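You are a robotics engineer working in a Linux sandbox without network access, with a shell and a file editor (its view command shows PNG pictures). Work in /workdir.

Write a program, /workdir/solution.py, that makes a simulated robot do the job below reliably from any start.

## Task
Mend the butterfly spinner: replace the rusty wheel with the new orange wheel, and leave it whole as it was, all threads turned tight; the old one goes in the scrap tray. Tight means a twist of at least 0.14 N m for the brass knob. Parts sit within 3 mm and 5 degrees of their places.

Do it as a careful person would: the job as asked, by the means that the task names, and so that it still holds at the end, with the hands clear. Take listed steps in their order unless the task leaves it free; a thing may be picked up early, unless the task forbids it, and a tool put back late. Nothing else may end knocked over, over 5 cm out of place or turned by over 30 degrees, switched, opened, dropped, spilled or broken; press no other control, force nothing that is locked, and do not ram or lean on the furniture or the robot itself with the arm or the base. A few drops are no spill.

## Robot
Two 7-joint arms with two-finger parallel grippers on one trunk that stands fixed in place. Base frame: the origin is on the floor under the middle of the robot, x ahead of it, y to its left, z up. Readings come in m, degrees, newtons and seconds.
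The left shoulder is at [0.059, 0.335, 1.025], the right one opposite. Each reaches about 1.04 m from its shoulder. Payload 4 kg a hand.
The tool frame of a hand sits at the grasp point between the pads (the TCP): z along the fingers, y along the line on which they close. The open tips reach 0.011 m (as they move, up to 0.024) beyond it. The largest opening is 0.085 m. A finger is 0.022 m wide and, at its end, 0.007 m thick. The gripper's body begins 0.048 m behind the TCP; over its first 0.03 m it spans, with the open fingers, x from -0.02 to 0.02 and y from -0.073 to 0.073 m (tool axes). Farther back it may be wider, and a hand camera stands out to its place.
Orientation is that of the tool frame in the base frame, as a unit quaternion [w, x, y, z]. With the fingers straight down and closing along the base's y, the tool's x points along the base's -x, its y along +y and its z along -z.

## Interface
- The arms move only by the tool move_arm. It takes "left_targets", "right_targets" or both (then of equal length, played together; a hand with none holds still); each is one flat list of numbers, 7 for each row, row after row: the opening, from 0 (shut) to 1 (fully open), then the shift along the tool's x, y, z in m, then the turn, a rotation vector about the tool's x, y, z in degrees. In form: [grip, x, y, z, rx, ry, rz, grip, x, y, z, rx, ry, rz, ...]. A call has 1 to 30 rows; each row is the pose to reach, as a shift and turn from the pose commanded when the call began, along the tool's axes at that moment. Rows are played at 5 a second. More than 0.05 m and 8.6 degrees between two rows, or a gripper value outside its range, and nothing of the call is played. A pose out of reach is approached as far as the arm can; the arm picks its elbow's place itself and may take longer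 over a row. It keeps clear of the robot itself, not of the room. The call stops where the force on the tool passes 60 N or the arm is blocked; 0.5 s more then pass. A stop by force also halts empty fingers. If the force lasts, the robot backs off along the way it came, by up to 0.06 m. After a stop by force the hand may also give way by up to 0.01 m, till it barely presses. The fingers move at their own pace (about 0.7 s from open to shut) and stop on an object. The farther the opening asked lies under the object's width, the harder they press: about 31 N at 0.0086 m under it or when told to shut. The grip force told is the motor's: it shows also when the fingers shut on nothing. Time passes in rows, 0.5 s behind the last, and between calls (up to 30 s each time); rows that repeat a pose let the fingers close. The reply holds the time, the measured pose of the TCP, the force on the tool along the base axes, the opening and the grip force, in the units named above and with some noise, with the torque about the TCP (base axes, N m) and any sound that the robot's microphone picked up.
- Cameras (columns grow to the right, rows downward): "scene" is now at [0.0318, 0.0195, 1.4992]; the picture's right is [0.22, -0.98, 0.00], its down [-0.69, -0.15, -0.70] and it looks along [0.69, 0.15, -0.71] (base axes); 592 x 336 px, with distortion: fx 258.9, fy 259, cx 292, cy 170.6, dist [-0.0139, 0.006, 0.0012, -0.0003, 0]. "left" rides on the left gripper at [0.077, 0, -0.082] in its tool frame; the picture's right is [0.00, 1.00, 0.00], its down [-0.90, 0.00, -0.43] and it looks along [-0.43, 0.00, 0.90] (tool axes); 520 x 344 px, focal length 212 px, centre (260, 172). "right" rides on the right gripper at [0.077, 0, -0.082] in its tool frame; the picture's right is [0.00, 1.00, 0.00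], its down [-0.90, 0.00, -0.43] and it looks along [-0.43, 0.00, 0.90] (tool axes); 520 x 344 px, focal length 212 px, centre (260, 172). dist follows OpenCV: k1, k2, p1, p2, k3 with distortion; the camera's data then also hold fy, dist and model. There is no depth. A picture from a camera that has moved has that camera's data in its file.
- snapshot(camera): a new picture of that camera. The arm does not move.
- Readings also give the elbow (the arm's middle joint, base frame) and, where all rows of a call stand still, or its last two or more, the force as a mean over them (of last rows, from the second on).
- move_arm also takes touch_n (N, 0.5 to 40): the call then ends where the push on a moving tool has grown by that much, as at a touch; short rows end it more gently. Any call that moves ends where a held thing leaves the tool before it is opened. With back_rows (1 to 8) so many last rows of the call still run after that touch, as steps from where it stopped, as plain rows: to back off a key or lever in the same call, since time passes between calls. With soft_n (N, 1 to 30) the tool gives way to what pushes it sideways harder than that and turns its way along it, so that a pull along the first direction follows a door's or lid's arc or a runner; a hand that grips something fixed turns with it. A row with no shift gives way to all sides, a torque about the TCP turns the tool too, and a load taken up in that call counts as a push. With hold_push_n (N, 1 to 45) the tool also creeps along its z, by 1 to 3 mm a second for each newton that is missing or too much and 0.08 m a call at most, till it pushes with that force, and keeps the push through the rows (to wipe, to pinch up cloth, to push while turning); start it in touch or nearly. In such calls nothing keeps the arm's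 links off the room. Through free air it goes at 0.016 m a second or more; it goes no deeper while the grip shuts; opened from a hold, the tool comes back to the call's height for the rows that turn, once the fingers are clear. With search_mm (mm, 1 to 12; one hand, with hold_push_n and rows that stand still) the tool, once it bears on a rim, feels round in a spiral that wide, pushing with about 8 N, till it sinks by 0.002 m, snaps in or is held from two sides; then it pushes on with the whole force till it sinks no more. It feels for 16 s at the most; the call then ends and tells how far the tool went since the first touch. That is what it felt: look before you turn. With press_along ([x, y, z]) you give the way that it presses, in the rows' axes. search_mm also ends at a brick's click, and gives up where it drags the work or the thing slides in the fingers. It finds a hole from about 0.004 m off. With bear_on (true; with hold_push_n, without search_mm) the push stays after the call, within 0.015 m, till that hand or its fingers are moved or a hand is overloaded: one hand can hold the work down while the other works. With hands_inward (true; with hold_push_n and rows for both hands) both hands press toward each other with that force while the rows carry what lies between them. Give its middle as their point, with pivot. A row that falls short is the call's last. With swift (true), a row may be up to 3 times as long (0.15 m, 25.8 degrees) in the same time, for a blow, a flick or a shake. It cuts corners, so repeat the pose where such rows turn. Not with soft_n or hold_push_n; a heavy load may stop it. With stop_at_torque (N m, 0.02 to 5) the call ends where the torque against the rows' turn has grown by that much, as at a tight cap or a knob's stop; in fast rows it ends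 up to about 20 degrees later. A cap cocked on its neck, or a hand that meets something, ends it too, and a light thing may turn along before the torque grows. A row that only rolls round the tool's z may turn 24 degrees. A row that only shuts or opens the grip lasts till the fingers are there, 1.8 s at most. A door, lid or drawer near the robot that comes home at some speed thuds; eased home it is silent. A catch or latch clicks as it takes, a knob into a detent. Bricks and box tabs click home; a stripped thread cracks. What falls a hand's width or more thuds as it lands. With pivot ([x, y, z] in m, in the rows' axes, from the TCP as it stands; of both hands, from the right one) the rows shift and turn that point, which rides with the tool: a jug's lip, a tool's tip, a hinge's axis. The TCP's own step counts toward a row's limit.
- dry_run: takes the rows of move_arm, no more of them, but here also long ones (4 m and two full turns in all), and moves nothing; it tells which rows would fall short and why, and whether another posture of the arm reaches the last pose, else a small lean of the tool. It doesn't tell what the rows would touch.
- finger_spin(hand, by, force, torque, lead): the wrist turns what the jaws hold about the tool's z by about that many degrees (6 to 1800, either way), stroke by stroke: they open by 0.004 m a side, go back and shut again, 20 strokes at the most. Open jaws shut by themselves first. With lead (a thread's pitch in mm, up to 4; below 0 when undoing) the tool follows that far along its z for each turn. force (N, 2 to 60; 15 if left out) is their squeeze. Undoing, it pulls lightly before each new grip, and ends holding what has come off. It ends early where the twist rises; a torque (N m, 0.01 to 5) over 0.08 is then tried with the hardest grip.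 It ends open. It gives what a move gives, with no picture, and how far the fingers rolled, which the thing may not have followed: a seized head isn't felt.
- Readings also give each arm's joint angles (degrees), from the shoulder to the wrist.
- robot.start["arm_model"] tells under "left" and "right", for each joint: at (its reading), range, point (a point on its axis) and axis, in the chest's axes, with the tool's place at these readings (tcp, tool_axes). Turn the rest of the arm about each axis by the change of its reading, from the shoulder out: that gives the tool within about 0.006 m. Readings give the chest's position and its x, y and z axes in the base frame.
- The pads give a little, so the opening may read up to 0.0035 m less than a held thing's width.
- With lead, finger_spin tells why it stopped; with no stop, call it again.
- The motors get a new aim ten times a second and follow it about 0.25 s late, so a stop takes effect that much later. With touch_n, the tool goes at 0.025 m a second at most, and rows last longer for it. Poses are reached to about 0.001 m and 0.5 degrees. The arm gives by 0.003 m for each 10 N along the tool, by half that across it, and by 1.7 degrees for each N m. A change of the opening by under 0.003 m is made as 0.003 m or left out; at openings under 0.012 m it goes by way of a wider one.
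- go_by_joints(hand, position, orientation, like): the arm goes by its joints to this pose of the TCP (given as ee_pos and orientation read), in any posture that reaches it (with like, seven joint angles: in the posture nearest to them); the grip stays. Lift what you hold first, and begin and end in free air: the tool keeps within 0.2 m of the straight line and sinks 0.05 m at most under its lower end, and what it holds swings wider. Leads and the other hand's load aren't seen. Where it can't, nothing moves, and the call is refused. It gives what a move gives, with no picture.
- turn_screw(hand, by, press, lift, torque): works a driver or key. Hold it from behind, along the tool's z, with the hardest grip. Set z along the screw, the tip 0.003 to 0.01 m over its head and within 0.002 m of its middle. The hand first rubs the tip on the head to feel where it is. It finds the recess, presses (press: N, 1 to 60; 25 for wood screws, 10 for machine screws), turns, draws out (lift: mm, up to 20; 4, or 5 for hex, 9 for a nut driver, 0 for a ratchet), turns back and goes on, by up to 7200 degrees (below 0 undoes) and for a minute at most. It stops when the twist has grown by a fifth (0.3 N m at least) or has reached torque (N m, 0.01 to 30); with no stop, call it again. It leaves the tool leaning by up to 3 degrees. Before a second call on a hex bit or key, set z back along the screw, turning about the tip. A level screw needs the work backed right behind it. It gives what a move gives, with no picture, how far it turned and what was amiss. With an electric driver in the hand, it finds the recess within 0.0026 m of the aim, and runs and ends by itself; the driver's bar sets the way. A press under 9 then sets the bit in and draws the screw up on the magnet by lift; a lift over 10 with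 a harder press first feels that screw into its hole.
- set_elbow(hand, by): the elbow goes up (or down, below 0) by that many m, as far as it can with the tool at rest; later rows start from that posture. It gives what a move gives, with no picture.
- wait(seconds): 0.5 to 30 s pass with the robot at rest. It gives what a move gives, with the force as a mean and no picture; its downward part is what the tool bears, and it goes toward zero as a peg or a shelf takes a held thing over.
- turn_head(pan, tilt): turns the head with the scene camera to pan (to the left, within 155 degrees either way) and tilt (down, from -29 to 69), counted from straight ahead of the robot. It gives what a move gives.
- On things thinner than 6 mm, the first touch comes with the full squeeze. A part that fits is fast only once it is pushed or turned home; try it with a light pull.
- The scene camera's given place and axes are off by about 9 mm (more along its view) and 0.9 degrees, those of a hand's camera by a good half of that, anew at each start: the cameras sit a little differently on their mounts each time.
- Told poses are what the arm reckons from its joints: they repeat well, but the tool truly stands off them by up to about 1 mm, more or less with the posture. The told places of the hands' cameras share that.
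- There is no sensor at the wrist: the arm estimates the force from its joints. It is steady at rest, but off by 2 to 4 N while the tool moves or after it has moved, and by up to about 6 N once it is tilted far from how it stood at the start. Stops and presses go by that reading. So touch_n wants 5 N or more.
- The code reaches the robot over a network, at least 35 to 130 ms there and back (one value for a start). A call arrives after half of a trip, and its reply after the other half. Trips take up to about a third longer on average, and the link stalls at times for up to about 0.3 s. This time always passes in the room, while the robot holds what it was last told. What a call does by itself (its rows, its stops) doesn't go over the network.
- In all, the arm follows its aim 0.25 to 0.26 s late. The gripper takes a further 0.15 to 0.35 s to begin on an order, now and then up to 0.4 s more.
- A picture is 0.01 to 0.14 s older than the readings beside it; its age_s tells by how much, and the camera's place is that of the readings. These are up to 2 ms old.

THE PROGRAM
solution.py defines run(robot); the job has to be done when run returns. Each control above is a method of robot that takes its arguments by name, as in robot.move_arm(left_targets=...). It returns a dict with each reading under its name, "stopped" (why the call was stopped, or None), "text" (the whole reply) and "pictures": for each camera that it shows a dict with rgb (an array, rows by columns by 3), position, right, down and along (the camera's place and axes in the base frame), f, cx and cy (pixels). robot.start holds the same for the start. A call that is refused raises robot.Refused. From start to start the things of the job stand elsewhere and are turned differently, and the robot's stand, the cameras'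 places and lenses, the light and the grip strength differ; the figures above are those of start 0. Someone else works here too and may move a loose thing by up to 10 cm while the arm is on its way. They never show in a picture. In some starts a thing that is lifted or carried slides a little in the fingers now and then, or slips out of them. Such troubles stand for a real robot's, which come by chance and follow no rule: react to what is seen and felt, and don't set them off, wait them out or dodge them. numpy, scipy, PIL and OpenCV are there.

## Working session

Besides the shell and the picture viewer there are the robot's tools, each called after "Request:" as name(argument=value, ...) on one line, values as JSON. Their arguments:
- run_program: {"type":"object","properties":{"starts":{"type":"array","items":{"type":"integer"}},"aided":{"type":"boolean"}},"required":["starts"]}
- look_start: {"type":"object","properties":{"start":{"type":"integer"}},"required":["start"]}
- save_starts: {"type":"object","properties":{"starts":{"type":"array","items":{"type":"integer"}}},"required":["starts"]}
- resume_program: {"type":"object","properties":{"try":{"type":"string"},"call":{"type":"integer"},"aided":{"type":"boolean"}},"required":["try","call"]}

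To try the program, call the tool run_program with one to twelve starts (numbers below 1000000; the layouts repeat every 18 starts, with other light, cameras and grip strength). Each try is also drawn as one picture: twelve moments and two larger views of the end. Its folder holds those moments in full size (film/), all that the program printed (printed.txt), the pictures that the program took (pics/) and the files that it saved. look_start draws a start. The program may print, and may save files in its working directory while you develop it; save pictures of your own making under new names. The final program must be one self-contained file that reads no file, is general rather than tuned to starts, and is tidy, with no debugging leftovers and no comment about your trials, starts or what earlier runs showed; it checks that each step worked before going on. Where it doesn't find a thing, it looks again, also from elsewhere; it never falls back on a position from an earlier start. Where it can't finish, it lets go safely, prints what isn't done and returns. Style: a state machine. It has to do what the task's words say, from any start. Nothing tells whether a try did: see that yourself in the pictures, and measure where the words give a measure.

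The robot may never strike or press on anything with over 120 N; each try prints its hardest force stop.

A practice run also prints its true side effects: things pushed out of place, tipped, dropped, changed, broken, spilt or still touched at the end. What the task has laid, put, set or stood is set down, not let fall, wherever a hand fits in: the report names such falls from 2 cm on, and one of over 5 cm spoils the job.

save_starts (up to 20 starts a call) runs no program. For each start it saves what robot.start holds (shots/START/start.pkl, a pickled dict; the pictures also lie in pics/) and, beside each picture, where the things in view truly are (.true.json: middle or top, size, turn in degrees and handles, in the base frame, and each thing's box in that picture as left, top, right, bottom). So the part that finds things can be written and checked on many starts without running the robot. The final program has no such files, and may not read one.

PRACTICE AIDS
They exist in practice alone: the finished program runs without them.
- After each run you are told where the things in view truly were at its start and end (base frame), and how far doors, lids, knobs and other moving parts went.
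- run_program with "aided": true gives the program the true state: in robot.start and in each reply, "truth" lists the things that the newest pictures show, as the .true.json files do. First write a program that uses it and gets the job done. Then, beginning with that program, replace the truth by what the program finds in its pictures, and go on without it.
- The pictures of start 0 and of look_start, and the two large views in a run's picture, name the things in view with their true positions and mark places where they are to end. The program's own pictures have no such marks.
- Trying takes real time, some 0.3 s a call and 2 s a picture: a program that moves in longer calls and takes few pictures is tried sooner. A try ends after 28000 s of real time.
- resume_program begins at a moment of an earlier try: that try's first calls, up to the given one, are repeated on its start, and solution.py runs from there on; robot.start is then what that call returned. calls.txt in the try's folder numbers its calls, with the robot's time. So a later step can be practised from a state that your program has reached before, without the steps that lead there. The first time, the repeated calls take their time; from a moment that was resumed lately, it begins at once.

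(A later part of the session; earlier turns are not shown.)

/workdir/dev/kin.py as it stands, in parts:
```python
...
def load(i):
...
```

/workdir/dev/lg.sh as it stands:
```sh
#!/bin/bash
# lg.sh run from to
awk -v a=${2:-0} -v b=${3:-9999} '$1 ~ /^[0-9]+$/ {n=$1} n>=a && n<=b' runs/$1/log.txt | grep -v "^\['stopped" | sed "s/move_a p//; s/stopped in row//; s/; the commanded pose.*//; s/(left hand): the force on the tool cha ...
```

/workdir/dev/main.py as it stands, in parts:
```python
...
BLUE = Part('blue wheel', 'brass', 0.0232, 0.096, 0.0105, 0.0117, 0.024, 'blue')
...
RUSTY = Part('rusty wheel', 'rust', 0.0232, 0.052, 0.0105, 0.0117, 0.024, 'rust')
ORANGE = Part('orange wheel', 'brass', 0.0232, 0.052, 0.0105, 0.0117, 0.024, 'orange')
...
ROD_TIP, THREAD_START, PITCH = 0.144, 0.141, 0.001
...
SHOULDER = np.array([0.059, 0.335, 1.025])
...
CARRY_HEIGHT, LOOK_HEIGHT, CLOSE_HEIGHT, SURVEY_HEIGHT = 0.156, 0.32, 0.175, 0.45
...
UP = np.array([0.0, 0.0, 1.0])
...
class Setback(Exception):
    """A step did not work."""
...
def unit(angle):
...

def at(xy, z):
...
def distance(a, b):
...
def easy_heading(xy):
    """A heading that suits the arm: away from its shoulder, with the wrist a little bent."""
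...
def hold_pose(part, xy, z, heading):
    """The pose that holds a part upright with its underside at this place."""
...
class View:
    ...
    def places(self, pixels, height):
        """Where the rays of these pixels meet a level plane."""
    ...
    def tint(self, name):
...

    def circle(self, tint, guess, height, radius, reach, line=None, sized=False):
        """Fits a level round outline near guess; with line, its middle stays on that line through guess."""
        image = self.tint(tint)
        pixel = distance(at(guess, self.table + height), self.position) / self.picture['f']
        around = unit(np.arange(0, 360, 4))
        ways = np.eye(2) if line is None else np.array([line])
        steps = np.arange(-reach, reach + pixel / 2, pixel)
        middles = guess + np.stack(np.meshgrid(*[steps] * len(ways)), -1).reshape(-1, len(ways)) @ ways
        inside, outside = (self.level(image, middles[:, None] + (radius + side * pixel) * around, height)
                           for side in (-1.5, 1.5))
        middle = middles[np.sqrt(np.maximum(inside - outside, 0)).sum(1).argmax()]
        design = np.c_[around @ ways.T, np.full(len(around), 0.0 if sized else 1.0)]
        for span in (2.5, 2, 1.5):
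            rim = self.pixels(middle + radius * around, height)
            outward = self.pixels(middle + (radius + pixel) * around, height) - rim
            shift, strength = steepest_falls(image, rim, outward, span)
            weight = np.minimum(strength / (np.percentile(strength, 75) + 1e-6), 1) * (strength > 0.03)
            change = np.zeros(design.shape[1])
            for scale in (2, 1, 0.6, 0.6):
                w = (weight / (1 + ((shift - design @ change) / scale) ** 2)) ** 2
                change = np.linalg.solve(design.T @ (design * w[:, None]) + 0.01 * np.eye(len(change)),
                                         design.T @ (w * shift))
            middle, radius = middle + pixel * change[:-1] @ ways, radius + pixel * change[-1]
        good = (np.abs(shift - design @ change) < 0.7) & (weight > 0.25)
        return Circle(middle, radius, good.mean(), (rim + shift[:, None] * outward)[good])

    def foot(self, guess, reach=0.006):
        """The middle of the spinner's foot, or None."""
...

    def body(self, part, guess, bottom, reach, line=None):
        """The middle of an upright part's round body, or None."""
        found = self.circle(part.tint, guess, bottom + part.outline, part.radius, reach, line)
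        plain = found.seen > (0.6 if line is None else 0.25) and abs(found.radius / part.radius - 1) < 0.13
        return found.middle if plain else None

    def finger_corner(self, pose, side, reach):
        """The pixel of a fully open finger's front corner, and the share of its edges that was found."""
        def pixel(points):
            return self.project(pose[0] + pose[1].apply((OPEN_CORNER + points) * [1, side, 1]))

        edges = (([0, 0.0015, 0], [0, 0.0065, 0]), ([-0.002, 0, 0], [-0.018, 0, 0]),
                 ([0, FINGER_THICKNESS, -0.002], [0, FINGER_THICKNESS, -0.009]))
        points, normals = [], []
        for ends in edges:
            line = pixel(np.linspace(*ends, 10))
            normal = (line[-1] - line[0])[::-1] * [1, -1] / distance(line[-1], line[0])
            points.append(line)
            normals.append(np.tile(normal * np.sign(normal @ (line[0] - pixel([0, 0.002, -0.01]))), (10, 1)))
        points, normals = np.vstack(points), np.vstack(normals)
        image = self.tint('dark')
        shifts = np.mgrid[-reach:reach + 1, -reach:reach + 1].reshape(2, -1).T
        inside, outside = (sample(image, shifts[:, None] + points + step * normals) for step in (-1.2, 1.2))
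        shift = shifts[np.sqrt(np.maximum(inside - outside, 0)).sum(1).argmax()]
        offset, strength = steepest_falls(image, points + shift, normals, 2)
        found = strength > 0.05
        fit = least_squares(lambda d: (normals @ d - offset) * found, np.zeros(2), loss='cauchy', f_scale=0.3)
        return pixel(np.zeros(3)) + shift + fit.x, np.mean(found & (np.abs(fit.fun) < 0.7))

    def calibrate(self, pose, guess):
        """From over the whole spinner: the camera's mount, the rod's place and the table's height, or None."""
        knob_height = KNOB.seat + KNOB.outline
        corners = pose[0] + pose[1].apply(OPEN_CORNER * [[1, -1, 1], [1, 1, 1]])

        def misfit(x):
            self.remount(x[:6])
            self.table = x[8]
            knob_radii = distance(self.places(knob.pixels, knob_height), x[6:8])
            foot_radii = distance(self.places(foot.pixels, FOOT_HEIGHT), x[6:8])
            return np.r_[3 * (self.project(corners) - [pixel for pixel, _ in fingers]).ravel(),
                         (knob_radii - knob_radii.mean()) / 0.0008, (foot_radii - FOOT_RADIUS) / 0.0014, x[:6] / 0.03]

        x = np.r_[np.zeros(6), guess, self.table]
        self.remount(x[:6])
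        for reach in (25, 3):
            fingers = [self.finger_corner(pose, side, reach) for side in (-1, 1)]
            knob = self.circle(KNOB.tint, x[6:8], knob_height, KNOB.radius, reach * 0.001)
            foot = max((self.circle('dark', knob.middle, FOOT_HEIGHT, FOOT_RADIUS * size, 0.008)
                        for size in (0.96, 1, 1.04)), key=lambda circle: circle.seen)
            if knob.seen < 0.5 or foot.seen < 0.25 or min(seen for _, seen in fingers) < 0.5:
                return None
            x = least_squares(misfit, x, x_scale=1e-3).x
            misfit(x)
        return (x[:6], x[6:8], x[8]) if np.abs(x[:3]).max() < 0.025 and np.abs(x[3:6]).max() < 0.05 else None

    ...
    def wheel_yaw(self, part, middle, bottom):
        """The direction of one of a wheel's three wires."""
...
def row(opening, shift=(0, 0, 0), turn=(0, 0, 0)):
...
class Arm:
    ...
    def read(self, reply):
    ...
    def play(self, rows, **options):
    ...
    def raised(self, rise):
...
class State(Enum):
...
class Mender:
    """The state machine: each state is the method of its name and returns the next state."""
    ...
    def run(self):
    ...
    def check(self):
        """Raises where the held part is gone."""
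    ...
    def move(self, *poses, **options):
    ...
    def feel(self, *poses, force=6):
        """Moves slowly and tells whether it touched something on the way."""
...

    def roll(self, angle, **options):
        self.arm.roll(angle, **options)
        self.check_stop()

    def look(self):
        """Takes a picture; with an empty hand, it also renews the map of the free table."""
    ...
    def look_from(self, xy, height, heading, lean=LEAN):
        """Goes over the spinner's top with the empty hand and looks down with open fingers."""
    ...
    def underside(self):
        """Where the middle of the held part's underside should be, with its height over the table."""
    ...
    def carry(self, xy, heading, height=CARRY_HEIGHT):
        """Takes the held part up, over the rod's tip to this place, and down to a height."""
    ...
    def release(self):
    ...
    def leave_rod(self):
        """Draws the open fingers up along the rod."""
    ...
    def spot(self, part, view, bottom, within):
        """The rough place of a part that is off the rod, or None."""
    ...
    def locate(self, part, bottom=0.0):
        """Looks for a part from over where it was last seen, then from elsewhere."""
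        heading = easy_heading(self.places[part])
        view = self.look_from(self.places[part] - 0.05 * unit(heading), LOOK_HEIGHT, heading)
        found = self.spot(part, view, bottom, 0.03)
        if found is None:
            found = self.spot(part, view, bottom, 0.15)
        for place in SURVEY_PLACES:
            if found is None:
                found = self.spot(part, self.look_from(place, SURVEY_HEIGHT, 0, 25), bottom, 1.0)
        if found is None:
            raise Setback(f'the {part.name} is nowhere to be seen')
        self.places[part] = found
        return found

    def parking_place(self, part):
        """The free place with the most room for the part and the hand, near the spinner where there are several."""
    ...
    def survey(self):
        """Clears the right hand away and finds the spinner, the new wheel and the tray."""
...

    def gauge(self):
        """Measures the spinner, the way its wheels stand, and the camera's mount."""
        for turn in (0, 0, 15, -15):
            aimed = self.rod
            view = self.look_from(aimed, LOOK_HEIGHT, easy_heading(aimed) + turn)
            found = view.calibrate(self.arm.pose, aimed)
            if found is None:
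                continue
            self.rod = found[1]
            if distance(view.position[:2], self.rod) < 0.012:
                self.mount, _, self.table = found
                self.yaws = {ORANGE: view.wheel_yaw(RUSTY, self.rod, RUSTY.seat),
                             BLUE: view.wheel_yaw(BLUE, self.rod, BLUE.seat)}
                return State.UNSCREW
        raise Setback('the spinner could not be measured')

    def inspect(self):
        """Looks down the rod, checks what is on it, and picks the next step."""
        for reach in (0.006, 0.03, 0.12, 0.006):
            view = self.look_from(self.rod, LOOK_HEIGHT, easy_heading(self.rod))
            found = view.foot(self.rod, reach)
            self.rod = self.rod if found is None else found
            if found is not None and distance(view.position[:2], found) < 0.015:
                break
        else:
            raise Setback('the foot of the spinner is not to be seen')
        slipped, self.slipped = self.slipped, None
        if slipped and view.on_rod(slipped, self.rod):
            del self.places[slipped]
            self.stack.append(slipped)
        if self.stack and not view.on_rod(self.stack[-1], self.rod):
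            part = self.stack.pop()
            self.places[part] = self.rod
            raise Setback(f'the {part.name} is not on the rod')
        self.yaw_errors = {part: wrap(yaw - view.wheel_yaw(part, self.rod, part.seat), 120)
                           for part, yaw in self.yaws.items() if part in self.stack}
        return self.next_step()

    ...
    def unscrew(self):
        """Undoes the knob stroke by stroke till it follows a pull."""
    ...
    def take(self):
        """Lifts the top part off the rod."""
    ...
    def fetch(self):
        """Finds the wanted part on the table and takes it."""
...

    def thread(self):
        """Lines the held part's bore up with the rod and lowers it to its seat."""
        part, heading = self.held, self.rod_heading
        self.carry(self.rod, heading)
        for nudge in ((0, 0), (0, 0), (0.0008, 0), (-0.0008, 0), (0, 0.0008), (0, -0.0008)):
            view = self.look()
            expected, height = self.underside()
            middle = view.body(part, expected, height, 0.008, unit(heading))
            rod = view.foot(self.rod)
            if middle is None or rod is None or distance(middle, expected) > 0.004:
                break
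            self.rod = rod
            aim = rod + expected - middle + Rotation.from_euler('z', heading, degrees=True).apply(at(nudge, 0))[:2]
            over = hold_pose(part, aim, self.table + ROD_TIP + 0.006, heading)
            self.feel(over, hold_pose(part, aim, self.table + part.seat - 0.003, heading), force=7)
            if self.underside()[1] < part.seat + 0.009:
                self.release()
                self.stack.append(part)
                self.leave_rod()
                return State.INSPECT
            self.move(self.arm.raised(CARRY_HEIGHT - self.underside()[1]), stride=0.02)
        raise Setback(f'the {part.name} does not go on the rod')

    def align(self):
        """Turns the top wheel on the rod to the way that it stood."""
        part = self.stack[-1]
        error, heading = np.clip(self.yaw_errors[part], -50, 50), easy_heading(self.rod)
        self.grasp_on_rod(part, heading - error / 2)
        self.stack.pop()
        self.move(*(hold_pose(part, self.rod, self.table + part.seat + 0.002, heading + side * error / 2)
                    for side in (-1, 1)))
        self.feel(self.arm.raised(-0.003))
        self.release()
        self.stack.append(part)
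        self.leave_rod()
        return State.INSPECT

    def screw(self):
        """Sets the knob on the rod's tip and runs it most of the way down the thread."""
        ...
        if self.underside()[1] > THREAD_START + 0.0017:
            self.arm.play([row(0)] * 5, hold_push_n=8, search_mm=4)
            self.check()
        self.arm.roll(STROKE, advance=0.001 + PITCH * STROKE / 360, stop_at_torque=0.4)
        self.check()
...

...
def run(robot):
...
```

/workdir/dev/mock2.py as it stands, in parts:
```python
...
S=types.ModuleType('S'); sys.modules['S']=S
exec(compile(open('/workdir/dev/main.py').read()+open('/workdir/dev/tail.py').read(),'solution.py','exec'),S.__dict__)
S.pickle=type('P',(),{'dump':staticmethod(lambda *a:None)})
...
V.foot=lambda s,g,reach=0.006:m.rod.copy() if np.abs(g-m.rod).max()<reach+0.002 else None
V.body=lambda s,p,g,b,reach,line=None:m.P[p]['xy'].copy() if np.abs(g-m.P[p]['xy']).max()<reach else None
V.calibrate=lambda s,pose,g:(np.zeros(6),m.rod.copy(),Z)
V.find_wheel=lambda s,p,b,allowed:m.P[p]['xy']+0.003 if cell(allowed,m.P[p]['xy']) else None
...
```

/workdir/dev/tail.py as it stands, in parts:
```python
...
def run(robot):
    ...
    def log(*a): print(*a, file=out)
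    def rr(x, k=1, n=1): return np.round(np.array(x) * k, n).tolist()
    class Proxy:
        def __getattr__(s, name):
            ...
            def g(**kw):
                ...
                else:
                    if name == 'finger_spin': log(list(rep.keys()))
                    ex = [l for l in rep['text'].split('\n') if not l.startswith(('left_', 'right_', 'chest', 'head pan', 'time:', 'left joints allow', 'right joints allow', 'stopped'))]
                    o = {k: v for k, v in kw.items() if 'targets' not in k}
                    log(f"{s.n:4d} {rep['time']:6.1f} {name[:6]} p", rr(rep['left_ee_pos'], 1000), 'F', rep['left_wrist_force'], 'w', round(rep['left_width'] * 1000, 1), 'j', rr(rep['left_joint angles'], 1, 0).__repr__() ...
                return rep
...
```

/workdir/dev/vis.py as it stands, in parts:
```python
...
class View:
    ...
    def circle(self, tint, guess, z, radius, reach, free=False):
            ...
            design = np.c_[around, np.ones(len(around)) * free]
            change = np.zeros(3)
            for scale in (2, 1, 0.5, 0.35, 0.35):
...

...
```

View /workdir/tmp/a.png

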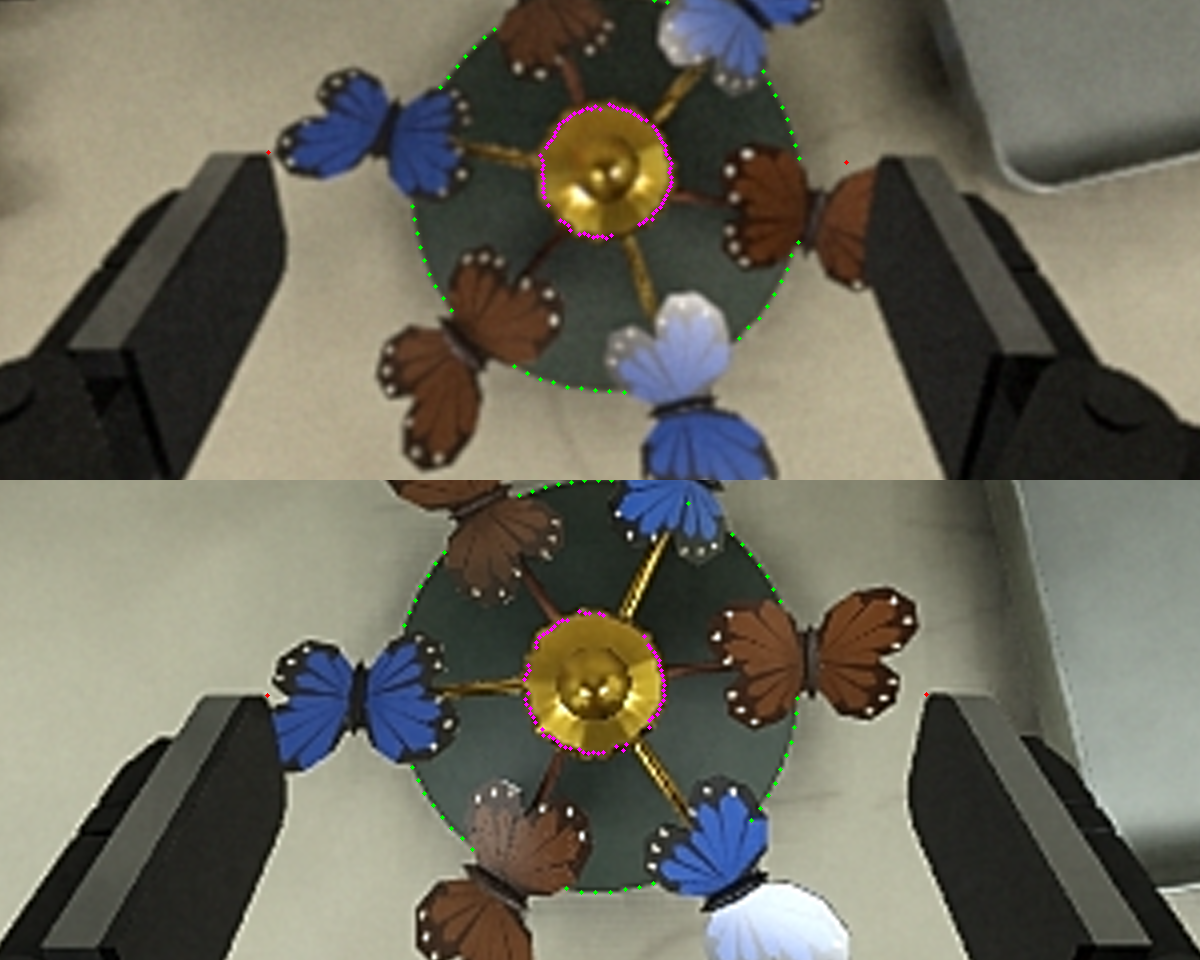

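```bash
cd /workdir && dev/lg.sh 012_start79 158 200; dev/lg.sh 012_start85 233 242; python3 dev/show.py 012_start79 a 4 220,180,300,260 4 164 167 170 173
```

```text
 158 292.0 [874.8,122.8,803.0] F [0.3,-0.2,0.7] w 42.0 j [12,66,-14,55,42,27,-41] 
 159 pic 
 = body ('red bead',[883.9,121.4])
 160 293.4 [876.4,122.1,797.2] F [1.9,-2.2,1.5] w 38.1 j [12,67,-14,54,42,27,-41] 
 161 295.2 [876.6,122.0,768.6] F [0.4,1.2,1.6] w 38.1 j [12,69,-12,54,42,24,-42] t9 
 162 296.4 [876.5,121.8,768.4] F [0.4,1.2,1.6] w 21.6 j [12,69,-12,54,42,24,-42] 
## THREAD red bead
 163 299.5 [594.5,19.7,925.5] F [-0.8,-0.8,1.1] w 21.6 j [31,30,-4,105,52,13,-61] 
 164 pic redbead [602,17,904] -84 0
 = body ('red bead',[601.4,17.0])
 = foot ('',[601.8,15.7])
 165 301.6 [595.7,18.1,902.9] F [0.1,-0.5,-0.4] w 21.6 j [36,32,3,106,54,8,-65] t7 7 TOUCH
 166 302.7 [595.3,17.8,925.4] F [0.4,-0.9,-0.1] w 21.6 j [31,30,-4,104,51,13,-60] 
 167 pic redbead [603,15,904] -84 1
 = body ('red bead',[602.4,15.0])
 = foot ('',[601.9,15.7])
 168 304.8 [594.9,17.6,901.8] F [1.2,0.8,0.3] w 21.6 j [38,32,6,106,55,7,-66] t7 7 TOUCH
 169 305.9 [594.8,18.3,925.4] F [0.2,0.0,-1.9] w 21.6 j [33,30,-2,105,52,12,-62] 
 170 pic redbead [603,16,904] -84 1
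 = body ('red bead',[602.0,15.8])
 = foot ('',[601.7,15.5])
 171 308.2 [595.0,17.9,902.0] F [0.4,0.3,2.2] w 21.6 j [37,32,4,106,53,8,-65] t7 8 TOUCH
 172 309.9 [595.1,17.4,924.5] F [-0.6,-0.4,1.6] w 21.6 j [32,30,-3,105,50,13,-60] 
 173 pic redbead [603,15,903] -84 1
 = body ('red bead',[602.0,14.7])
 = foot ('',[601.6,15.7])
 174 312.3 [594.5,17.8,888.1] F [-0.2,-0.8,6.1] w 21.6 j [42,34,11,107,54,4,-68] t7 
 175 313.9 [594.5,17.9,888.2] F [0.0,-1.3,0.6] w 37.5 j [41,34,10,107,54,5,-67] 
 176 315.1 [593.8,18.7,926.5] F [-1.9,-0.2,0.7] w 37.5 j [33,30,-2,105,50,13,-60] 
## INSPECT 
 177 315.8 [594.1,18.7,949.0] F [0.4,3.0,2.4] w 37.5 j [29,28,-8,103,47,17,-56] 
 178 317.1 [592.3,19.2,948.1] F [0.8,0.1,1.2] w 85.2 j [29,28,-7,103,47,17,-56] 
 179 pic redbead [602,15,867] -85 0
 = foot ('',[601.7,15.8])
 = wheel_yaw ('orange wheel',37.8)
 = wheel_yaw ('blue wheel',-23.3)
## FETCH 
 180 318.8 [538.9,219.4,948.0] F [-0.4,-2.2,1.9] w 85.2 j [36,14,21,126,57,5,-71] 
 181 pic 
 = find_small ('brass knob',[603.0,217.0])
 = headings [-2.2,-20.5]
 182 321.3 [592.7,217.5,804.2] F [0.8,-1.1,1.6] w 47.1 j [50,49,48,125,44,-30,-71] 
 183 pic 
 = body ('brass knob',[602.5,217.2])
 184 324.3 [602.9,216.9,793.5] F [-1.6,1.2,1.6] w 43.2 j [-8,55,-37,81,36,57,-35] 
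 185 326.0 [602.8,217.0,765.5] F [-0.7,0.5,0.4] w 43.2 j [-7,57,-36,82,37,54,-36] t9 
 186 327.2 [602.6,217.0,765.3] F [-0.6,0.2,0.7] w 27.3 j [-7,57,-36,82,37,54,-36] 
## SCREW brass knob
 187 329.6 [602.5,16.2,921.4] F [-1.0,0.6,-0.7] w 27.3 j [15,56,-44,51,36,84,-17] 
 188 pic brasknob [603,16,913] -16 0
 = foot ('',[601.8,15.1])
 189 332.0 [602.2,15.0,922.5] F [-1.8,1.2,0.4] w 27.3 j [50,56,56,54,-44,87,-110] 
 190 333.8 [601.7,15.3,906.1] F [1.0,2.3,0.7] w 27.3 j [51,57,56,56,-44,85,-110] t6 5 TOUCH
 191 339.1 [602.2,15.3,905.5] F [2.5,-0.7,2.0] w 27.3 j [10,63,-64,54,53,88,142] {'stop_at_torque': 0.4} 
 192 340.1 [602.2,15.3,905.5] F [3.1,-1.3,-2.3] w 27.3 j [10,63,-64,54,53,88,142] 
 193 341.0 [602.1,15.3,905.5] F [2.6,-0.7,2.0] w 27.3 j [10,63,-64,54,53,88,142] 
 194 342.2 [601.2,15.6,904.2] F [0.1,2.4,1.2] w 43.5 j [9,63,-64,54,53,87,142] 
 195 347.6 [601.8,15.5,904.1] F [0.7,0.6,0.1] w 40.5 j [51,57,56,57,-44,84,-101] 
 196 353.5 [602.2,15.6,903.6] F [0.5,-0.7,0.6] w 27.6 j [8,67,-74,54,62,92,148] {'stop_at_torque': 0.4} 
 197 359.3 [601.2,15.6,903.3] F [-2.5,1.5,1.2] w 39.9 j [52,58,58,57,-46,85,-98] 
 198 365.0 [602.2,15.7,902.6] F [1.1,0.3,-1.0] w 27.6 j [7,69,-79,54,67,94,148] {'stop_at_torque': 0.4} 
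 199 371.4 [601.3,16.5,901.5] F [-0.4,2.4,1.2] w 39.9 j [52,59,61,57,-49,86,-95] 
 200 377.1 [601.4,15.9,902.4] F [-2.0,0.2,4.1] w 27.9 j [8,68,-78,54,65,93,150] {'stop_at_torque': 0.4} 
 233 419.7 [602.5,584.1,770.4] F [0.8,2.1,0.1] w 30.0 j [10,56,47,114,50,-29,-80] 
## THREAD green bead
 234 424.3 [667.5,137.7,926.5] F [0.3,1.9,-1.1] w 30.0 j [6,34,-23,100,66,22,-71] 
 235 pic greebead [675,136,906] -93 1
 = body ('green bead',[674.7,136.5])
 = foot ('',[675.6,138.3])
 236 426.6 [668.8,139.6,904.7] F [0.8,2.0,0.0] w 29.6 j [9,35,-18,102,71,19,-77] t7 7 TOUCH
 237 427.6 [668.4,140.3,926.4] F [0.3,2.1,-2.1] w 29.6 j [6,34,-22,100,66,22,-70] 
 238 pic greebead [675,139,906] -93 0
 = body ('green bead',[675.6,139.3])
 = foot ('',[675.5,137.9])
 239 429.9 [668.0,138.1,905.4] F [0.0,2.2,-0.5] w 29.6 j [11,35,-16,102,73,17,-79] t7 7 TOUCH
 240 431.0 [668.2,138.2,926.7] F [1.5,1.5,-1.1] w 29.6 j [8,33,-20,101,67,21,-72] 
 241 pic greebead [675,137,906] -93 0
 = body ('green bead',None)
 = foot ('',[675.6,137.6])
!! Setback('the green bead does not go on the rod')
## RECOVER green bead
## PARK green bead
 242 434.6 [755.9,451.4,813.8] F [0.4,2.1,-1.1] w 29.6 j [-4,49,3,91,68,7,-79] 
```

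View /workdir/tmp/a.png

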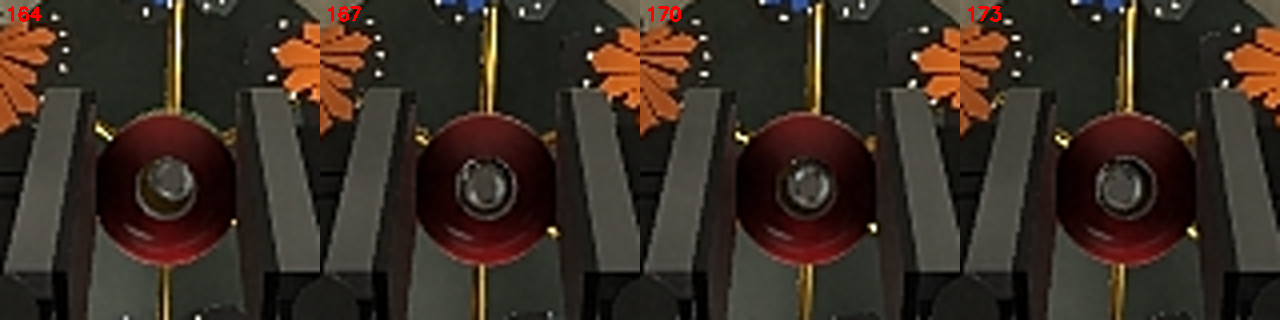

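```bash
cd /workdir && dev/lg.sh 012_start75 360 400 330; ls runs/012_start75/film
```

```text
 360 pic 
 = foot ('',[669.8,68.0])
## FETCH 
 361 588.8 [745.8,373.9,952.7] F [1.3,0.0,0.5] w 85.1 j [-22,40,-37,88,64,35,-62] 
 362 pic 
 = find_wheel ('orange wheel',[804.0,391.0])
 = body ('orange wheel',[803.0,391.9])
 = wheel_yaw ('orange wheel',28.0)
 = headings [10.4,-11.4]
 363 591.0 [791.9,390.2,807.7] F [-0.5,-0.2,0.9] w 42.9 j [-17,55,-25,84,82,21,-75] 
 364 pic 
 = body ('orange wheel',[803.5,392.5])
 365 592.4 [796.9,391.2,810.8] F [-0.1,-0.8,1.6] w 38.8 j [-18,56,-26,83,80,22,-73] 
 366 594.1 [796.9,391.4,783.1] F [-0.6,-1.2,3.5] w 38.8 j [-15,58,-22,83,86,18,-80] t9 
 367 595.5 [796.9,391.4,783.1] F [-0.3,-1.0,3.6] w 22.8 j [-15,58,-22,83,86,18,-80] 
## THREAD orange wheel
 368 598.3 [661.7,70.0,942.7] F [0.9,0.1,0.8] w 0.0 j [2,39,-41,95,73,36,-73] 12 (left hand): the held thing left the tool
 369 599.6 wait p [661.7,70.2,942.6] F [1.6,-0.6,1.3] w 0.0 j [2,39,-41,95,73,36,-73] {'seconds': 0.7} 
!! Setback('the orange wheel slipped out of the fingers')
## RECOVER 
 370 600.7 [661.7,70.2,942.6] F [1.3,-0.6,1.4] w 16.0 j [2,39,-41,95,73,36,-73] 
## INSPECT 
 371 602.0 [659.6,70.2,954.3] F [0.5,0.0,0.5] w 85.1 j [1,38,-43,95,72,35,-69] 
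 372 pic oranwhee [708,95,784] -109 24
 = foot ('',[669.1,66.2])
## FETCH 
 373 603.1 [603.3,84.6,955.0] F [0.4,0.7,1.2] w 85.1 j [1,31,-41,106,75,31,-78] 
 374 pic 
 = find_wheel ('orange wheel',None)
 = find_wheel ('orange wheel',[771.0,55.0])
 = body ('orange wheel',None)
 = wheel_yaw ('orange wheel',-54.3)
 = headings [-71.5,-10.9]
 375 606.8 [707.5,57.8,859.4] F [-13.0,1.3,0.0] w 52.4 j [-20,71,-72,79,61,38,9] 7 (left hand): the force on the tool passed its limit at 60 N (the readings are from after the stop); the commanded ['stops so far: 1,the hardest at 60 N']
 376 608.0 wait p [706.3,57.9,859.1] F [-12.3,0.7,-0.9] w 52.4 j [-20,71,-71,79,61,38,9] {'seconds': 0.7} ['stops so far: 1,the hardest at 60 N']
!! Setback('the arm stopped: 7 (left hand): the force on the tool passed its limit at 60 N (the readings are from after the stop)
## RECOVER 
 377 609.6 [705.9,57.7,860.5] F [-13.2,0.3,1.2] w 46.7 j [-20,71,-71,79,61,38,9] ['stops so far: 1,the hardest at 60 N']
 378 610.8 [712.3,59.7,930.6] F [1.2,-0.2,0.5] w 43.7 j [-20,66,-76,74,56,46,12] ['stops so far: 1,the hardest at 60 N']
## INSPECT 
 379 611.5 [712.0,59.7,957.4] F [1.3,-0.1,-0.3] w 43.7 j [-20,64,-78,72,54,49,13] ['stops so far: 1,the hardest at 60 N']
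 380 613.4 [660.0,68.4,955.5] F [0.9,0.1,1.3] w 85.1 j [19,32,-12,95,44,22,-51] ['stops so far: 1,the hardest at 60 N']
 381 pic oranwhee [710,91,782] -103 19
 = foot ('',[668.7,66.3])
## FETCH 
 382 614.6 [712.3,67.2,954.5] F [0.2,-0.1,1.0] w 85.1 j [18,38,-14,85,42,27,-47] ['stops so far: 1,the hardest at 60 N']
 383 pic 
 = find_wheel ('orange wheel',None)
 = find_wheel ('orange wheel',None)
 384 616.5 [513.7,198.1,1089.9] F [0.1,0.0,-0.7] w 84.7 j [-0,7,-25,97,16,54,-32] ['stops so far: 1,the hardest at 60 N']
 385 pic 
 = find_wheel ('orange wheel',None)
 386 619.4 [513.2,498.7,1090.4] F [-1.0,-1.2,-0.1] w 85.1 j [-32,8,-5,95,-13,55,32] ['stops so far: 1,the hardest at 60 N']
 387 pic 
 = find_wheel ('orange wheel',None)
 388 623.2 [519.1,-47.8,1088.0] F [-0.3,-0.8,-1.0] w 85.1 j [34,29,-26,68,35,73,-63] ['stops so far: 1,the hardest at 60 N']
 389 pic 
 = find_wheel ('orange wheel',[771.0,64.0])
 = body ('orange wheel',None)
 = wheel_yaw ('orange wheel',-53.6)
 = headings [-70.8,-11.0]
 390 626.8 [765.7,73.6,810.5] F [0.2,0.1,-1.0] w 43.3 j [-16,84,-81,56,58,55,39] ['stops so far: 1,the hardest at 60 N']
 391 pic oranwhee [710,94,781] -106 19
 = body ('orange wheel',None)
!! Setback('the orange wheel does not stand where it was seen')
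## RECOVER 
 392 628.4 [765.7,74.7,809.4] F [0.7,-0.1,-0.9] w 43.3 j [-16,85,-81,56,58,55,39] ['stops so far: 1,the hardest at 60 N']
 393 629.8 [765.5,74.3,926.9] F [0.6,-0.4,-0.4] w 43.3 j [-14,76,-85,50,53,65,38] ['stops so far: 1,the hardest at 60 N']
 394 632.3 [513.9,199.3,1089.4] F [-0.1,-1.0,0.9] w 43.3 j [-23,11,-54,96,25,57,-39] ['stops so far: 1,the hardest at 60 N']
00_0s.png
01_30s.png
02_60s.png
03_97s.png
04_128s.png
05_162s.png
06_205s.png
07_254s.png
08_320s.png
09_422s.png
10_524s.png
11_632s.png
```

```bash
cd /workdir && python3 dev/show.py 012_start75 a 1.6 60,60,460,344 2 372 374 381 391
```

```text
(no output)
```

View /workdir/tmp/a.png

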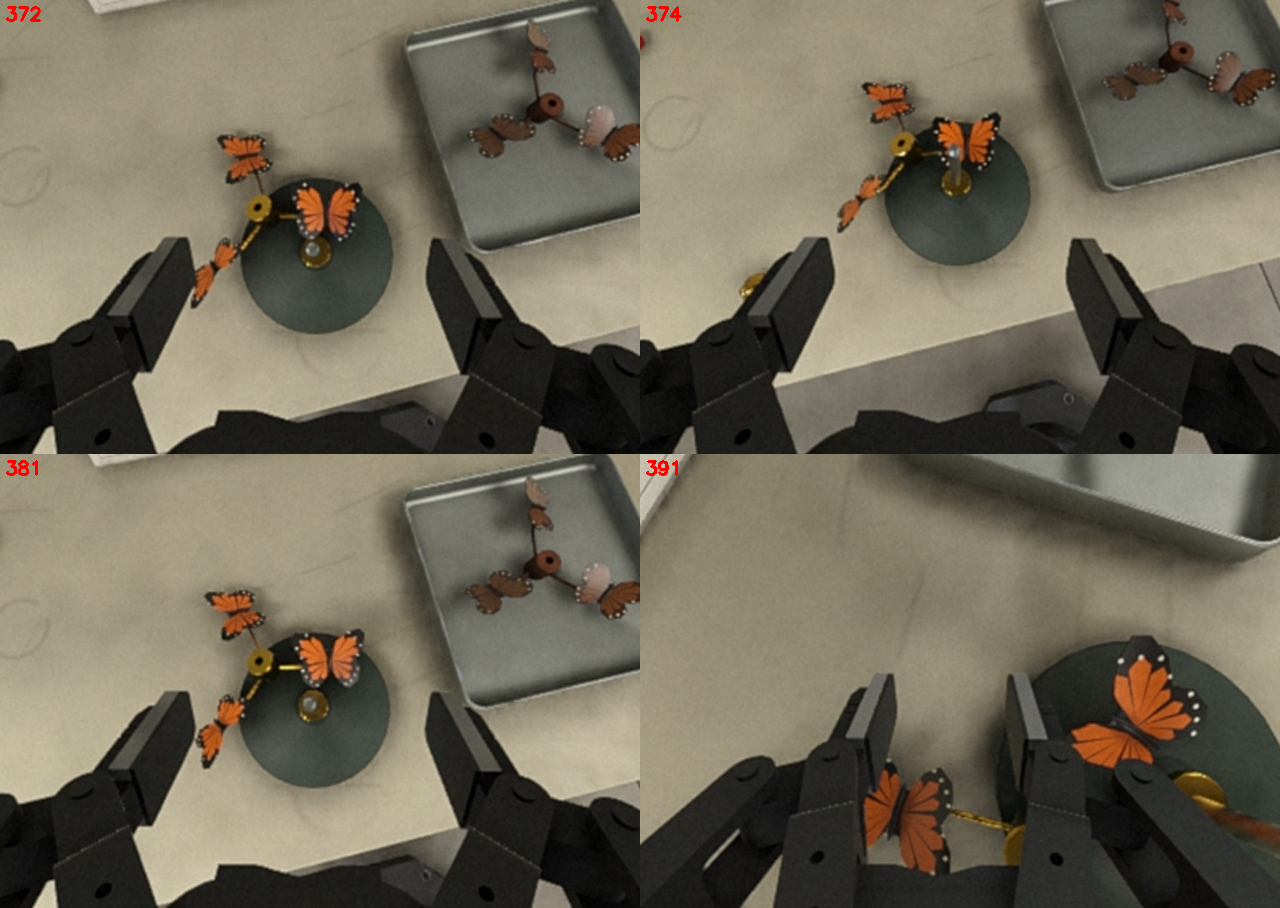

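```bash
cd /workdir && cat dev/kin.py | head -50; python3 - <<'E'
import pickle
s=pickle.load(open('shots/0/start.pkl','rb')); m=s['arm_model']['left']
print(m if not isinstance(m,dict) else {k:(v if k!='joints' else [j['range'] for j in v]) for k,v in m.items()})
E
grep -h "finger" runs/012_*/log.txt | grep -o "^ *[0-9]* *[0-9.]* finger\|fingers rolled: [-0-9.]*\|strokes: [0-9]*" | paste - - - ; grep -h "^\['stopped" runs/012_start72/log.txt | head -1; head -c 900 runs/012_start72/calls.txt
```

```text
import numpy as np, pickle, json
from scipy.spatial.transform import Rotation as Rot
from scipy.optimize import least_squares
def load(i):
    s=pickle.load(open(f'/workdir/shots/{i}/start.pkl','rb'))
    seen={}
    for c in ['scene','left','right']:
        for t in json.load(open(f'/workdir/shots/{i}/pics/000_{c}.true.json'))['things']:
            seen[t['name']]=t
    return s,seen
class Kin:
    def __init__(s,start,hand):
        m=start['arm_model'][hand]
        s.at=np.array(m['at']); s.range=np.array(m['range']); s.pt=np.array(m['point']); s.ax=np.array(m['axis']); s.ax/=np.linalg.norm(s.ax,axis=1)[:,None]
        s.tcp=np.array(m['tcp']); s.R=np.array(m['tool_axes']).T; s.chest=np.array(start['chest position'])
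    def fk(s,q):
        R=np.eye(3); t=np.zeros(3); P=[];A=[]
        Rs=Rot.from_rotvec(s.ax*np.radians(np.array(q)-s.at)[:,None]).as_matrix()
        for k in range(7):
            P.append(R@s.pt[k]+t+s.chest); A.append(R@s.ax[k])
            t=R@(s.pt[k]-Rs[k]@s.pt[k])+t; R=R@Rs[k]
        return R@s.tcp+t+s.chest, R@s.R, np.array(P), np.array(A)
    def ik(s,p,R,q0,w=1e-5):
        def f(q):
            a,b,_,_=s.fk(q)
            return np.r_[a-p,0.3*Rot.from_matrix(b@R.T).as_rotvec(),w*(q-q0)]
        r=least_squares(f,np.clip(q0,s.range[:,0]+1,s.range[:,1]-1),bounds=(s.range[:,0],s.range[:,1]))
        return r.x,np.linalg.norm(r.fun[:6])
{'at': [-12.4, 9.13, -36.86, 75.35, 5.46, 97.28, 156.64], 'range': [[-175.0, 175.0], [-126.0, 126.0], [-175.0, 175.0], [2.0, 145.0], [-175.0, 175.0], [-117.0, 117.0], [-175.0, 175.0]], 'point': [[0.06, 0.33, -0.1284], [0.0588, 0.3352, 0.0], [0.0901, 0.3486, 0.2077], [0.1201, 0.35, 0.416], [0.3072, 0.2621, 0.4431], [0.4036, 0.2202, 0.4565], [0.4035, 0.2199, 0.2891]], 'axis': [[0.0, 0.0, -1.0], [-0.2148, 0.9767, 0.0], [0.155, 0.0341, 0.9873], [0.4067, 0.9086, -0.0952], [0.9103, -0.3941, 0.1268], [0.3974, 0.9176, -0.0008], [-0.0003, -0.0008, -1.0]], 'slides': [False, False, False, False, False, False, False], 'tcp': [0.4034, 0.2198, 0.147], 'tool_axes': [[-1.0, 0.0009, 0.0003], [0.0009, 1.0, -0.0008], [-0.0003, -0.0008, -1.0]]}
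 225  496.1 finger	fingers rolled: 352.0	strokes: 5
 226  508.1 finger	fingers rolled: 0.0	strokes: 2
 206  446.5 finger	fingers rolled: 363.0	strokes: 5
 207  458.2 finger	fingers rolled: 0.0	strokes: 2
 356  714.6 finger	fingers rolled: 352.0	strokes: 5
 357  726.7 finger	fingers rolled: 1.0	strokes: 2
['stopped', 'text', 'time', 'left_ee_pos', 'left_orientation', 'left_wrist_force', 'left_mean force', 'left_wrist_torque', 'left_width', 'left_finger_force', 'left_joint angles', 'left_elbow', 'right_ee_pos', 'right_orientation', 'right_wrist_force', 'right_mean force', 'right_wrist_torque', 'right_width', 'right_finger_force', 'right_joint angles', 'right_elbow', 'chest position', 'chest axes', 'head pan, tilt', 'fingers rolled', 'strokes', 'truth', 'pictures']
1 4.9 s move_arm
2 8.1 s move_arm
3 9.5 s move_arm
4 9.6 s snapshot
5 11.6 s move_arm
6 11.6 s snapshot
7 13.6 s move_arm
8 17.3 s move_arm
9 18.5 s move_arm
10 24.0 s move_arm
11 25.0 s move_arm
12 26.0 s move_arm
13 32.0 s move_arm
14 33.2 s move_arm
15 38.6 s move_arm
16 39.6 s move_arm
17 40.6 s move_arm
18 47.0 s move_arm
19 48.1 s move_arm
20 53.6 s move_arm
21 54.5 s move_arm
22 55.5 s move_arm
23 61.7 s move_arm
24 62.9 s move_arm
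25 68.3 s move_arm
26 69.3 s move_arm
27 70.3 s move_arm
28 76.3 s move_arm
29 77.6 s move_arm
30 83.0 s move_arm
31 83.9 s move_arm
32 84.9 s move_arm
33 90.7 s move_arm
34 91.9 s move_arm
35 97.3 s move_arm
36 98.3 s move_arm
37 99.2 s move_arm
38 105.2 s move_arm
39 106.6 s move_arm
40 112.0 s move_arm
41 113.0 s move_arm
42 114.0 s move_arm
43 120.0 s move_arm
44 121.4 s move_arm
45 126.8 s move_arm
46 127.8 s move_arm
47 129.8 s move_arm
48 132.6 s
```

```bash
cd /workdir && cp dev/main.py dev/main_v1.py && python3 - <<'E'
s=open('dev/main.py').read()
def rep(a,b,n=1):
    global s
    assert s.count(a)>=1,a
    s=s.replace(a,b)
def between(a,b,new):
    global s
    i=s.index(a); j=s.index(b,i); s=s[:i]+new+s[j:]
# circle: free fit only
rep('''    def circle(self, tint, guess, height, radius, reach, line=None, sized=False):
        """Fits a level round outline near guess; with line, its middle stays on that line through guess."""''','''    def circle(self, tint, guess, height, radius, reach, sized=False):
        """Fits a level round outline near guess; with sized, its radius stays as given."""''')
rep('''        ways = np.eye(2) if line is None else np.array([line])
''','')
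rep("middles = guess + np.stack(np.meshgrid(*[steps] * len(ways)), -1).reshape(-1, len(ways)) @ ways","middles = guess + np.stack(np.meshgrid(steps, steps), -1).reshape(-1, 2)")
rep("design = np.c_[around @ ways.T, np.full","design = np.c_[around, np.full")
rep("change = np.zeros(design.shape[1])","change = np.zeros(3)")
rep('''                change = np.linalg.solve(design.T @ (design * w[:, None]) + 0.01 * np.eye(len(change)),
                                         design.T @ (w * shift))
            middle, radius = middle + pixel * change[:-1] @ ways, radius + pixel * change[-1]''','''                change = np.linalg.solve(design.T @ (design * w[:, None]) + 0.01 * np.eye(3), design.T @ (w * shift))
            middle, radius = middle + pixel * change[:2], radius + pixel * change[2]''')
between("    def body(self","    def finger_corner",'''    def body(self, part, guess, bottom, reach, least_seen=0.6):
        """The middle of an upright part's round body, or None."""
        found = self.circle(part.tint, guess, bottom + part.outline, part.radius, reach)
        return found.middle if found.seen > least_seen and abs(found.radius / part.radius - 1) < 0.13 else None

''')
rep('''    def finger_corner(self, pose, side, reach):
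        """The pixel of a fully open finger's front corner, and the share of its edges that was found."""''','''    def finger_corner(self, image, pose, side, reach):
        """The pixel of a fully open finger's front corner in an image of darkness, and the share of its edges found."""''')
rep('''        image = self.tint('dark')
        shifts = np.mgrid''','''        shifts = np.mgrid''')
rep("def calibrate(self, pose, guess):","def calibrate(self, finger_image, pose, guess):")
rep("self.finger_corner(pose, side, reach)","self.finger_corner(finger_image, pose, side, reach)")
rep("min(seen for _, seen in fingers) < 0.5","min(seen for _, seen in fingers) < 0.7")
between("    def gauge(self):","    def inspect(self):",'''    def gauge(self):
        """Measures the spinner, the way its wheels stand, and the camera's mount."""
        darkness = []
        for turn in (-22, 22, 0, 0, 11, -11):
            view = self.look_from(self.rod, LOOK_HEIGHT, easy_heading(self.rod) + turn)
            darkness.append(view.tint('dark'))
            # Only the fingers are dark in every picture.
            found = view.calibrate(np.min(darkness, 0), self.arm.pose, self.rod) if len(darkness) > 2 else None
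            if found is None:
                continue
            self.rod = found[1]
            if distance(view.position[:2], self.rod) < 0.012:
                self.mount, _, self.table = found
                self.yaws = {ORANGE: view.wheel_yaw(RUSTY, self.rod, RUSTY.seat),
                             BLUE: view.wheel_yaw(BLUE, self.rod, BLUE.seat)}
                return State.UNSCREW
        raise Setback('the spinner could not be measured')

''')
between("    def thread(self):","    def align(self):",'''    def thread(self):
        """Lines the held part's bore up with the rod and lowers it to its seat."""
        part, heading = self.held, self.rod_heading
        self.carry(self.rod, heading)
        for _ in range(3):
            view = self.look()
            expected, height = self.underside()
            middle = view.body(part, expected, height, 0.008, least_seen=0.28)
            rod = view.foot(self.rod)
            if middle is None or rod is None or distance(middle, expected) > 0.005:
                break
            self.rod, aim = rod, rod + expected - middle
            seated = hold_pose(part, aim, self.table + part.seat - 0.003, heading)
            self.feel(hold_pose(part, aim, self.table + ROD_TIP + 0.006, heading), seated, force=7)
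            if part.seat + 0.009 < self.underside()[1] < ROD_TIP - 0.003:
                self.search(2)
                self.feel((at(self.arm.aim[0], seated[0][2]), seated[1]), force=7)
            if self.underside()[1] < part.seat + 0.009:
                self.release()
                self.stack.append(part)
                self.leave_rod()
                return State.INSPECT
            self.move(self.arm.raised(CARRY_HEIGHT - self.underside()[1]), stride=0.02)
        raise Setback(f'the {part.name} does not go on the rod')

''')
rep('''    def roll(self, angle, **options):
        self.arm.roll''','''    def search(self, millimetres):
        """Lets the held part feel its way down onto the rod."""
        down = self.arm.aim[1].inv().apply(-UP).tolist()
        self.arm.play([row(0)] * 5, hold_push_n=8, search_mm=millimetres, press_along=down)
        self.check()

    def roll(self, angle, **options):
        self.arm.roll''')
rep('''            self.arm.play([row(0)] * 5, hold_push_n=8, search_mm=4)
            self.check()
''','''            self.search(4)
''')
rep('''        found = self.spot(part, view, bottom, 0.03)
        if found is None:
            found = self.spot(part, view, bottom, 0.15)
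''','''        found = self.spot(part, view, bottom, 0.15)
''')
open('dev/main.py','w').write(s)
t=open('dev/tail.py').read()
t=t.replace("                    if name == 'finger_spin': log(list(rep.keys()))\n","")
t=t.replace("""'j', rr(rep['left_joint angles'], 1, 0).__repr__().replace('.0', ''),""","""'j', rr(rep['left_joint angles'], 1, 0).__repr__().replace('.0', ''), 'e', round(rep['left_elbow'][2], 2),""")
t=t.replace("    M.run()\n","    globals().get('experiment', Mender.run)(M) if 'experiment' not in globals() else experiment(M, log, views)\n")
open('dev/tail.py','w').write(t)
E
cat > dev/exp_drop.py <<'E'


def experiment(M, log, views):
    rng = np.random.default_rng(int(M.robot.start['left_ee_pos'][0] * 1e4))
    names = {ORANGE: 'new orange wheel'}
    def where(part):
        for v in views[::-1][:2]:
            t = v['truth'].get(names.get(part, part.name))
            if t: return t
    def drop():
        part = M.held; place = M.tray if part is RUSTY else M.parking_place(part); h = easy_heading(M.rod)
        M.carry(M.rod, h)
        goal = hold_pose(part, place, M.table + CARRY_HEIGHT, easy_heading(place))
        p0, R0 = M.arm.aim; n = int(max(distance(p0, goal[0]) / 0.048, (R0.inv() * goal[1]).magnitude() * 57.3 / 8.3)) + 1
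        k0 = rng.integers(0, n) if rng.random() < 0.6 else 0
        sw = (R0.inv() * goal[1]).as_rotvec(degrees=True); d = R0.inv().apply(goal[0] - p0)
        M.arm.play([row(0 if k < k0 else part.width + 0.006, d * k / n, sw * k / n) for k in range(0, n + 1)] + [row(part.width + 0.006, d, sw)] * 5)
        M.held = None; at_xy = M.rod + (place - M.rod) * min(1, (k0 + 2) / n)
        M.look_from(at_xy - [0.1, 0], SURVEY_HEIGHT, 0, 25)
        t = where(part); log('DROP', part.name, k0, n, np.round(at_xy - M.rod, 3), t and (np.round(np.array(t['centre']) - at(M.rod, 0.74), 3), t['yaw'], t['tilt']))
        M.places[part] = at_xy
        if t and t['centre'][2] > 0.7:
            c = M.places[part] = np.array(t['centre'][:2]); hd = easy_heading(c)
            if distance(c, SHOULDER[:2]) < 0.85:
                for off in (-0.05, 0.05, 0): M.look_from(c + off * unit(hd + 90), LOOK_HEIGHT, hd)
                if distance(c, M.rod) > 0.2 and c[0] < 0.85: M.look_from(c, 0.2, hd); M.move(M.arm.raised(0.12))
            if distance(c, M.rod) < 0.03 and t['centre'][2] > 0.79: return False
        return True
    M.survey(); M.gauge(); M.unscrew()
    for k in range(5):
        if not drop(): return
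        if k < 4:
            M.inspect(); M.take()
    M.wanted = ORANGE; M.fetch(); drop()
E
cat dev/main.py dev/tail.py dev/exp_drop.py > solution.py; sed -i 's/V.body=lambda s,p,g,b,reach,line=None/V.body=lambda s,p,g,b,reach,least_seen=0/; s/V.calibrate=lambda s,pose,g/V.calibrate=lambda s,im,pose,g/' dev/mock2.py; python3 dev/mock2.py 0 0 3 | cut -c1-100; python3 -m py_compile solution.py
```

```text
The spinner is mended.
3 379 thread 2150.0 [('rust', np.False_), ('gree', np.True_), ('blue', np.True_), ('red ', np.True_)
```

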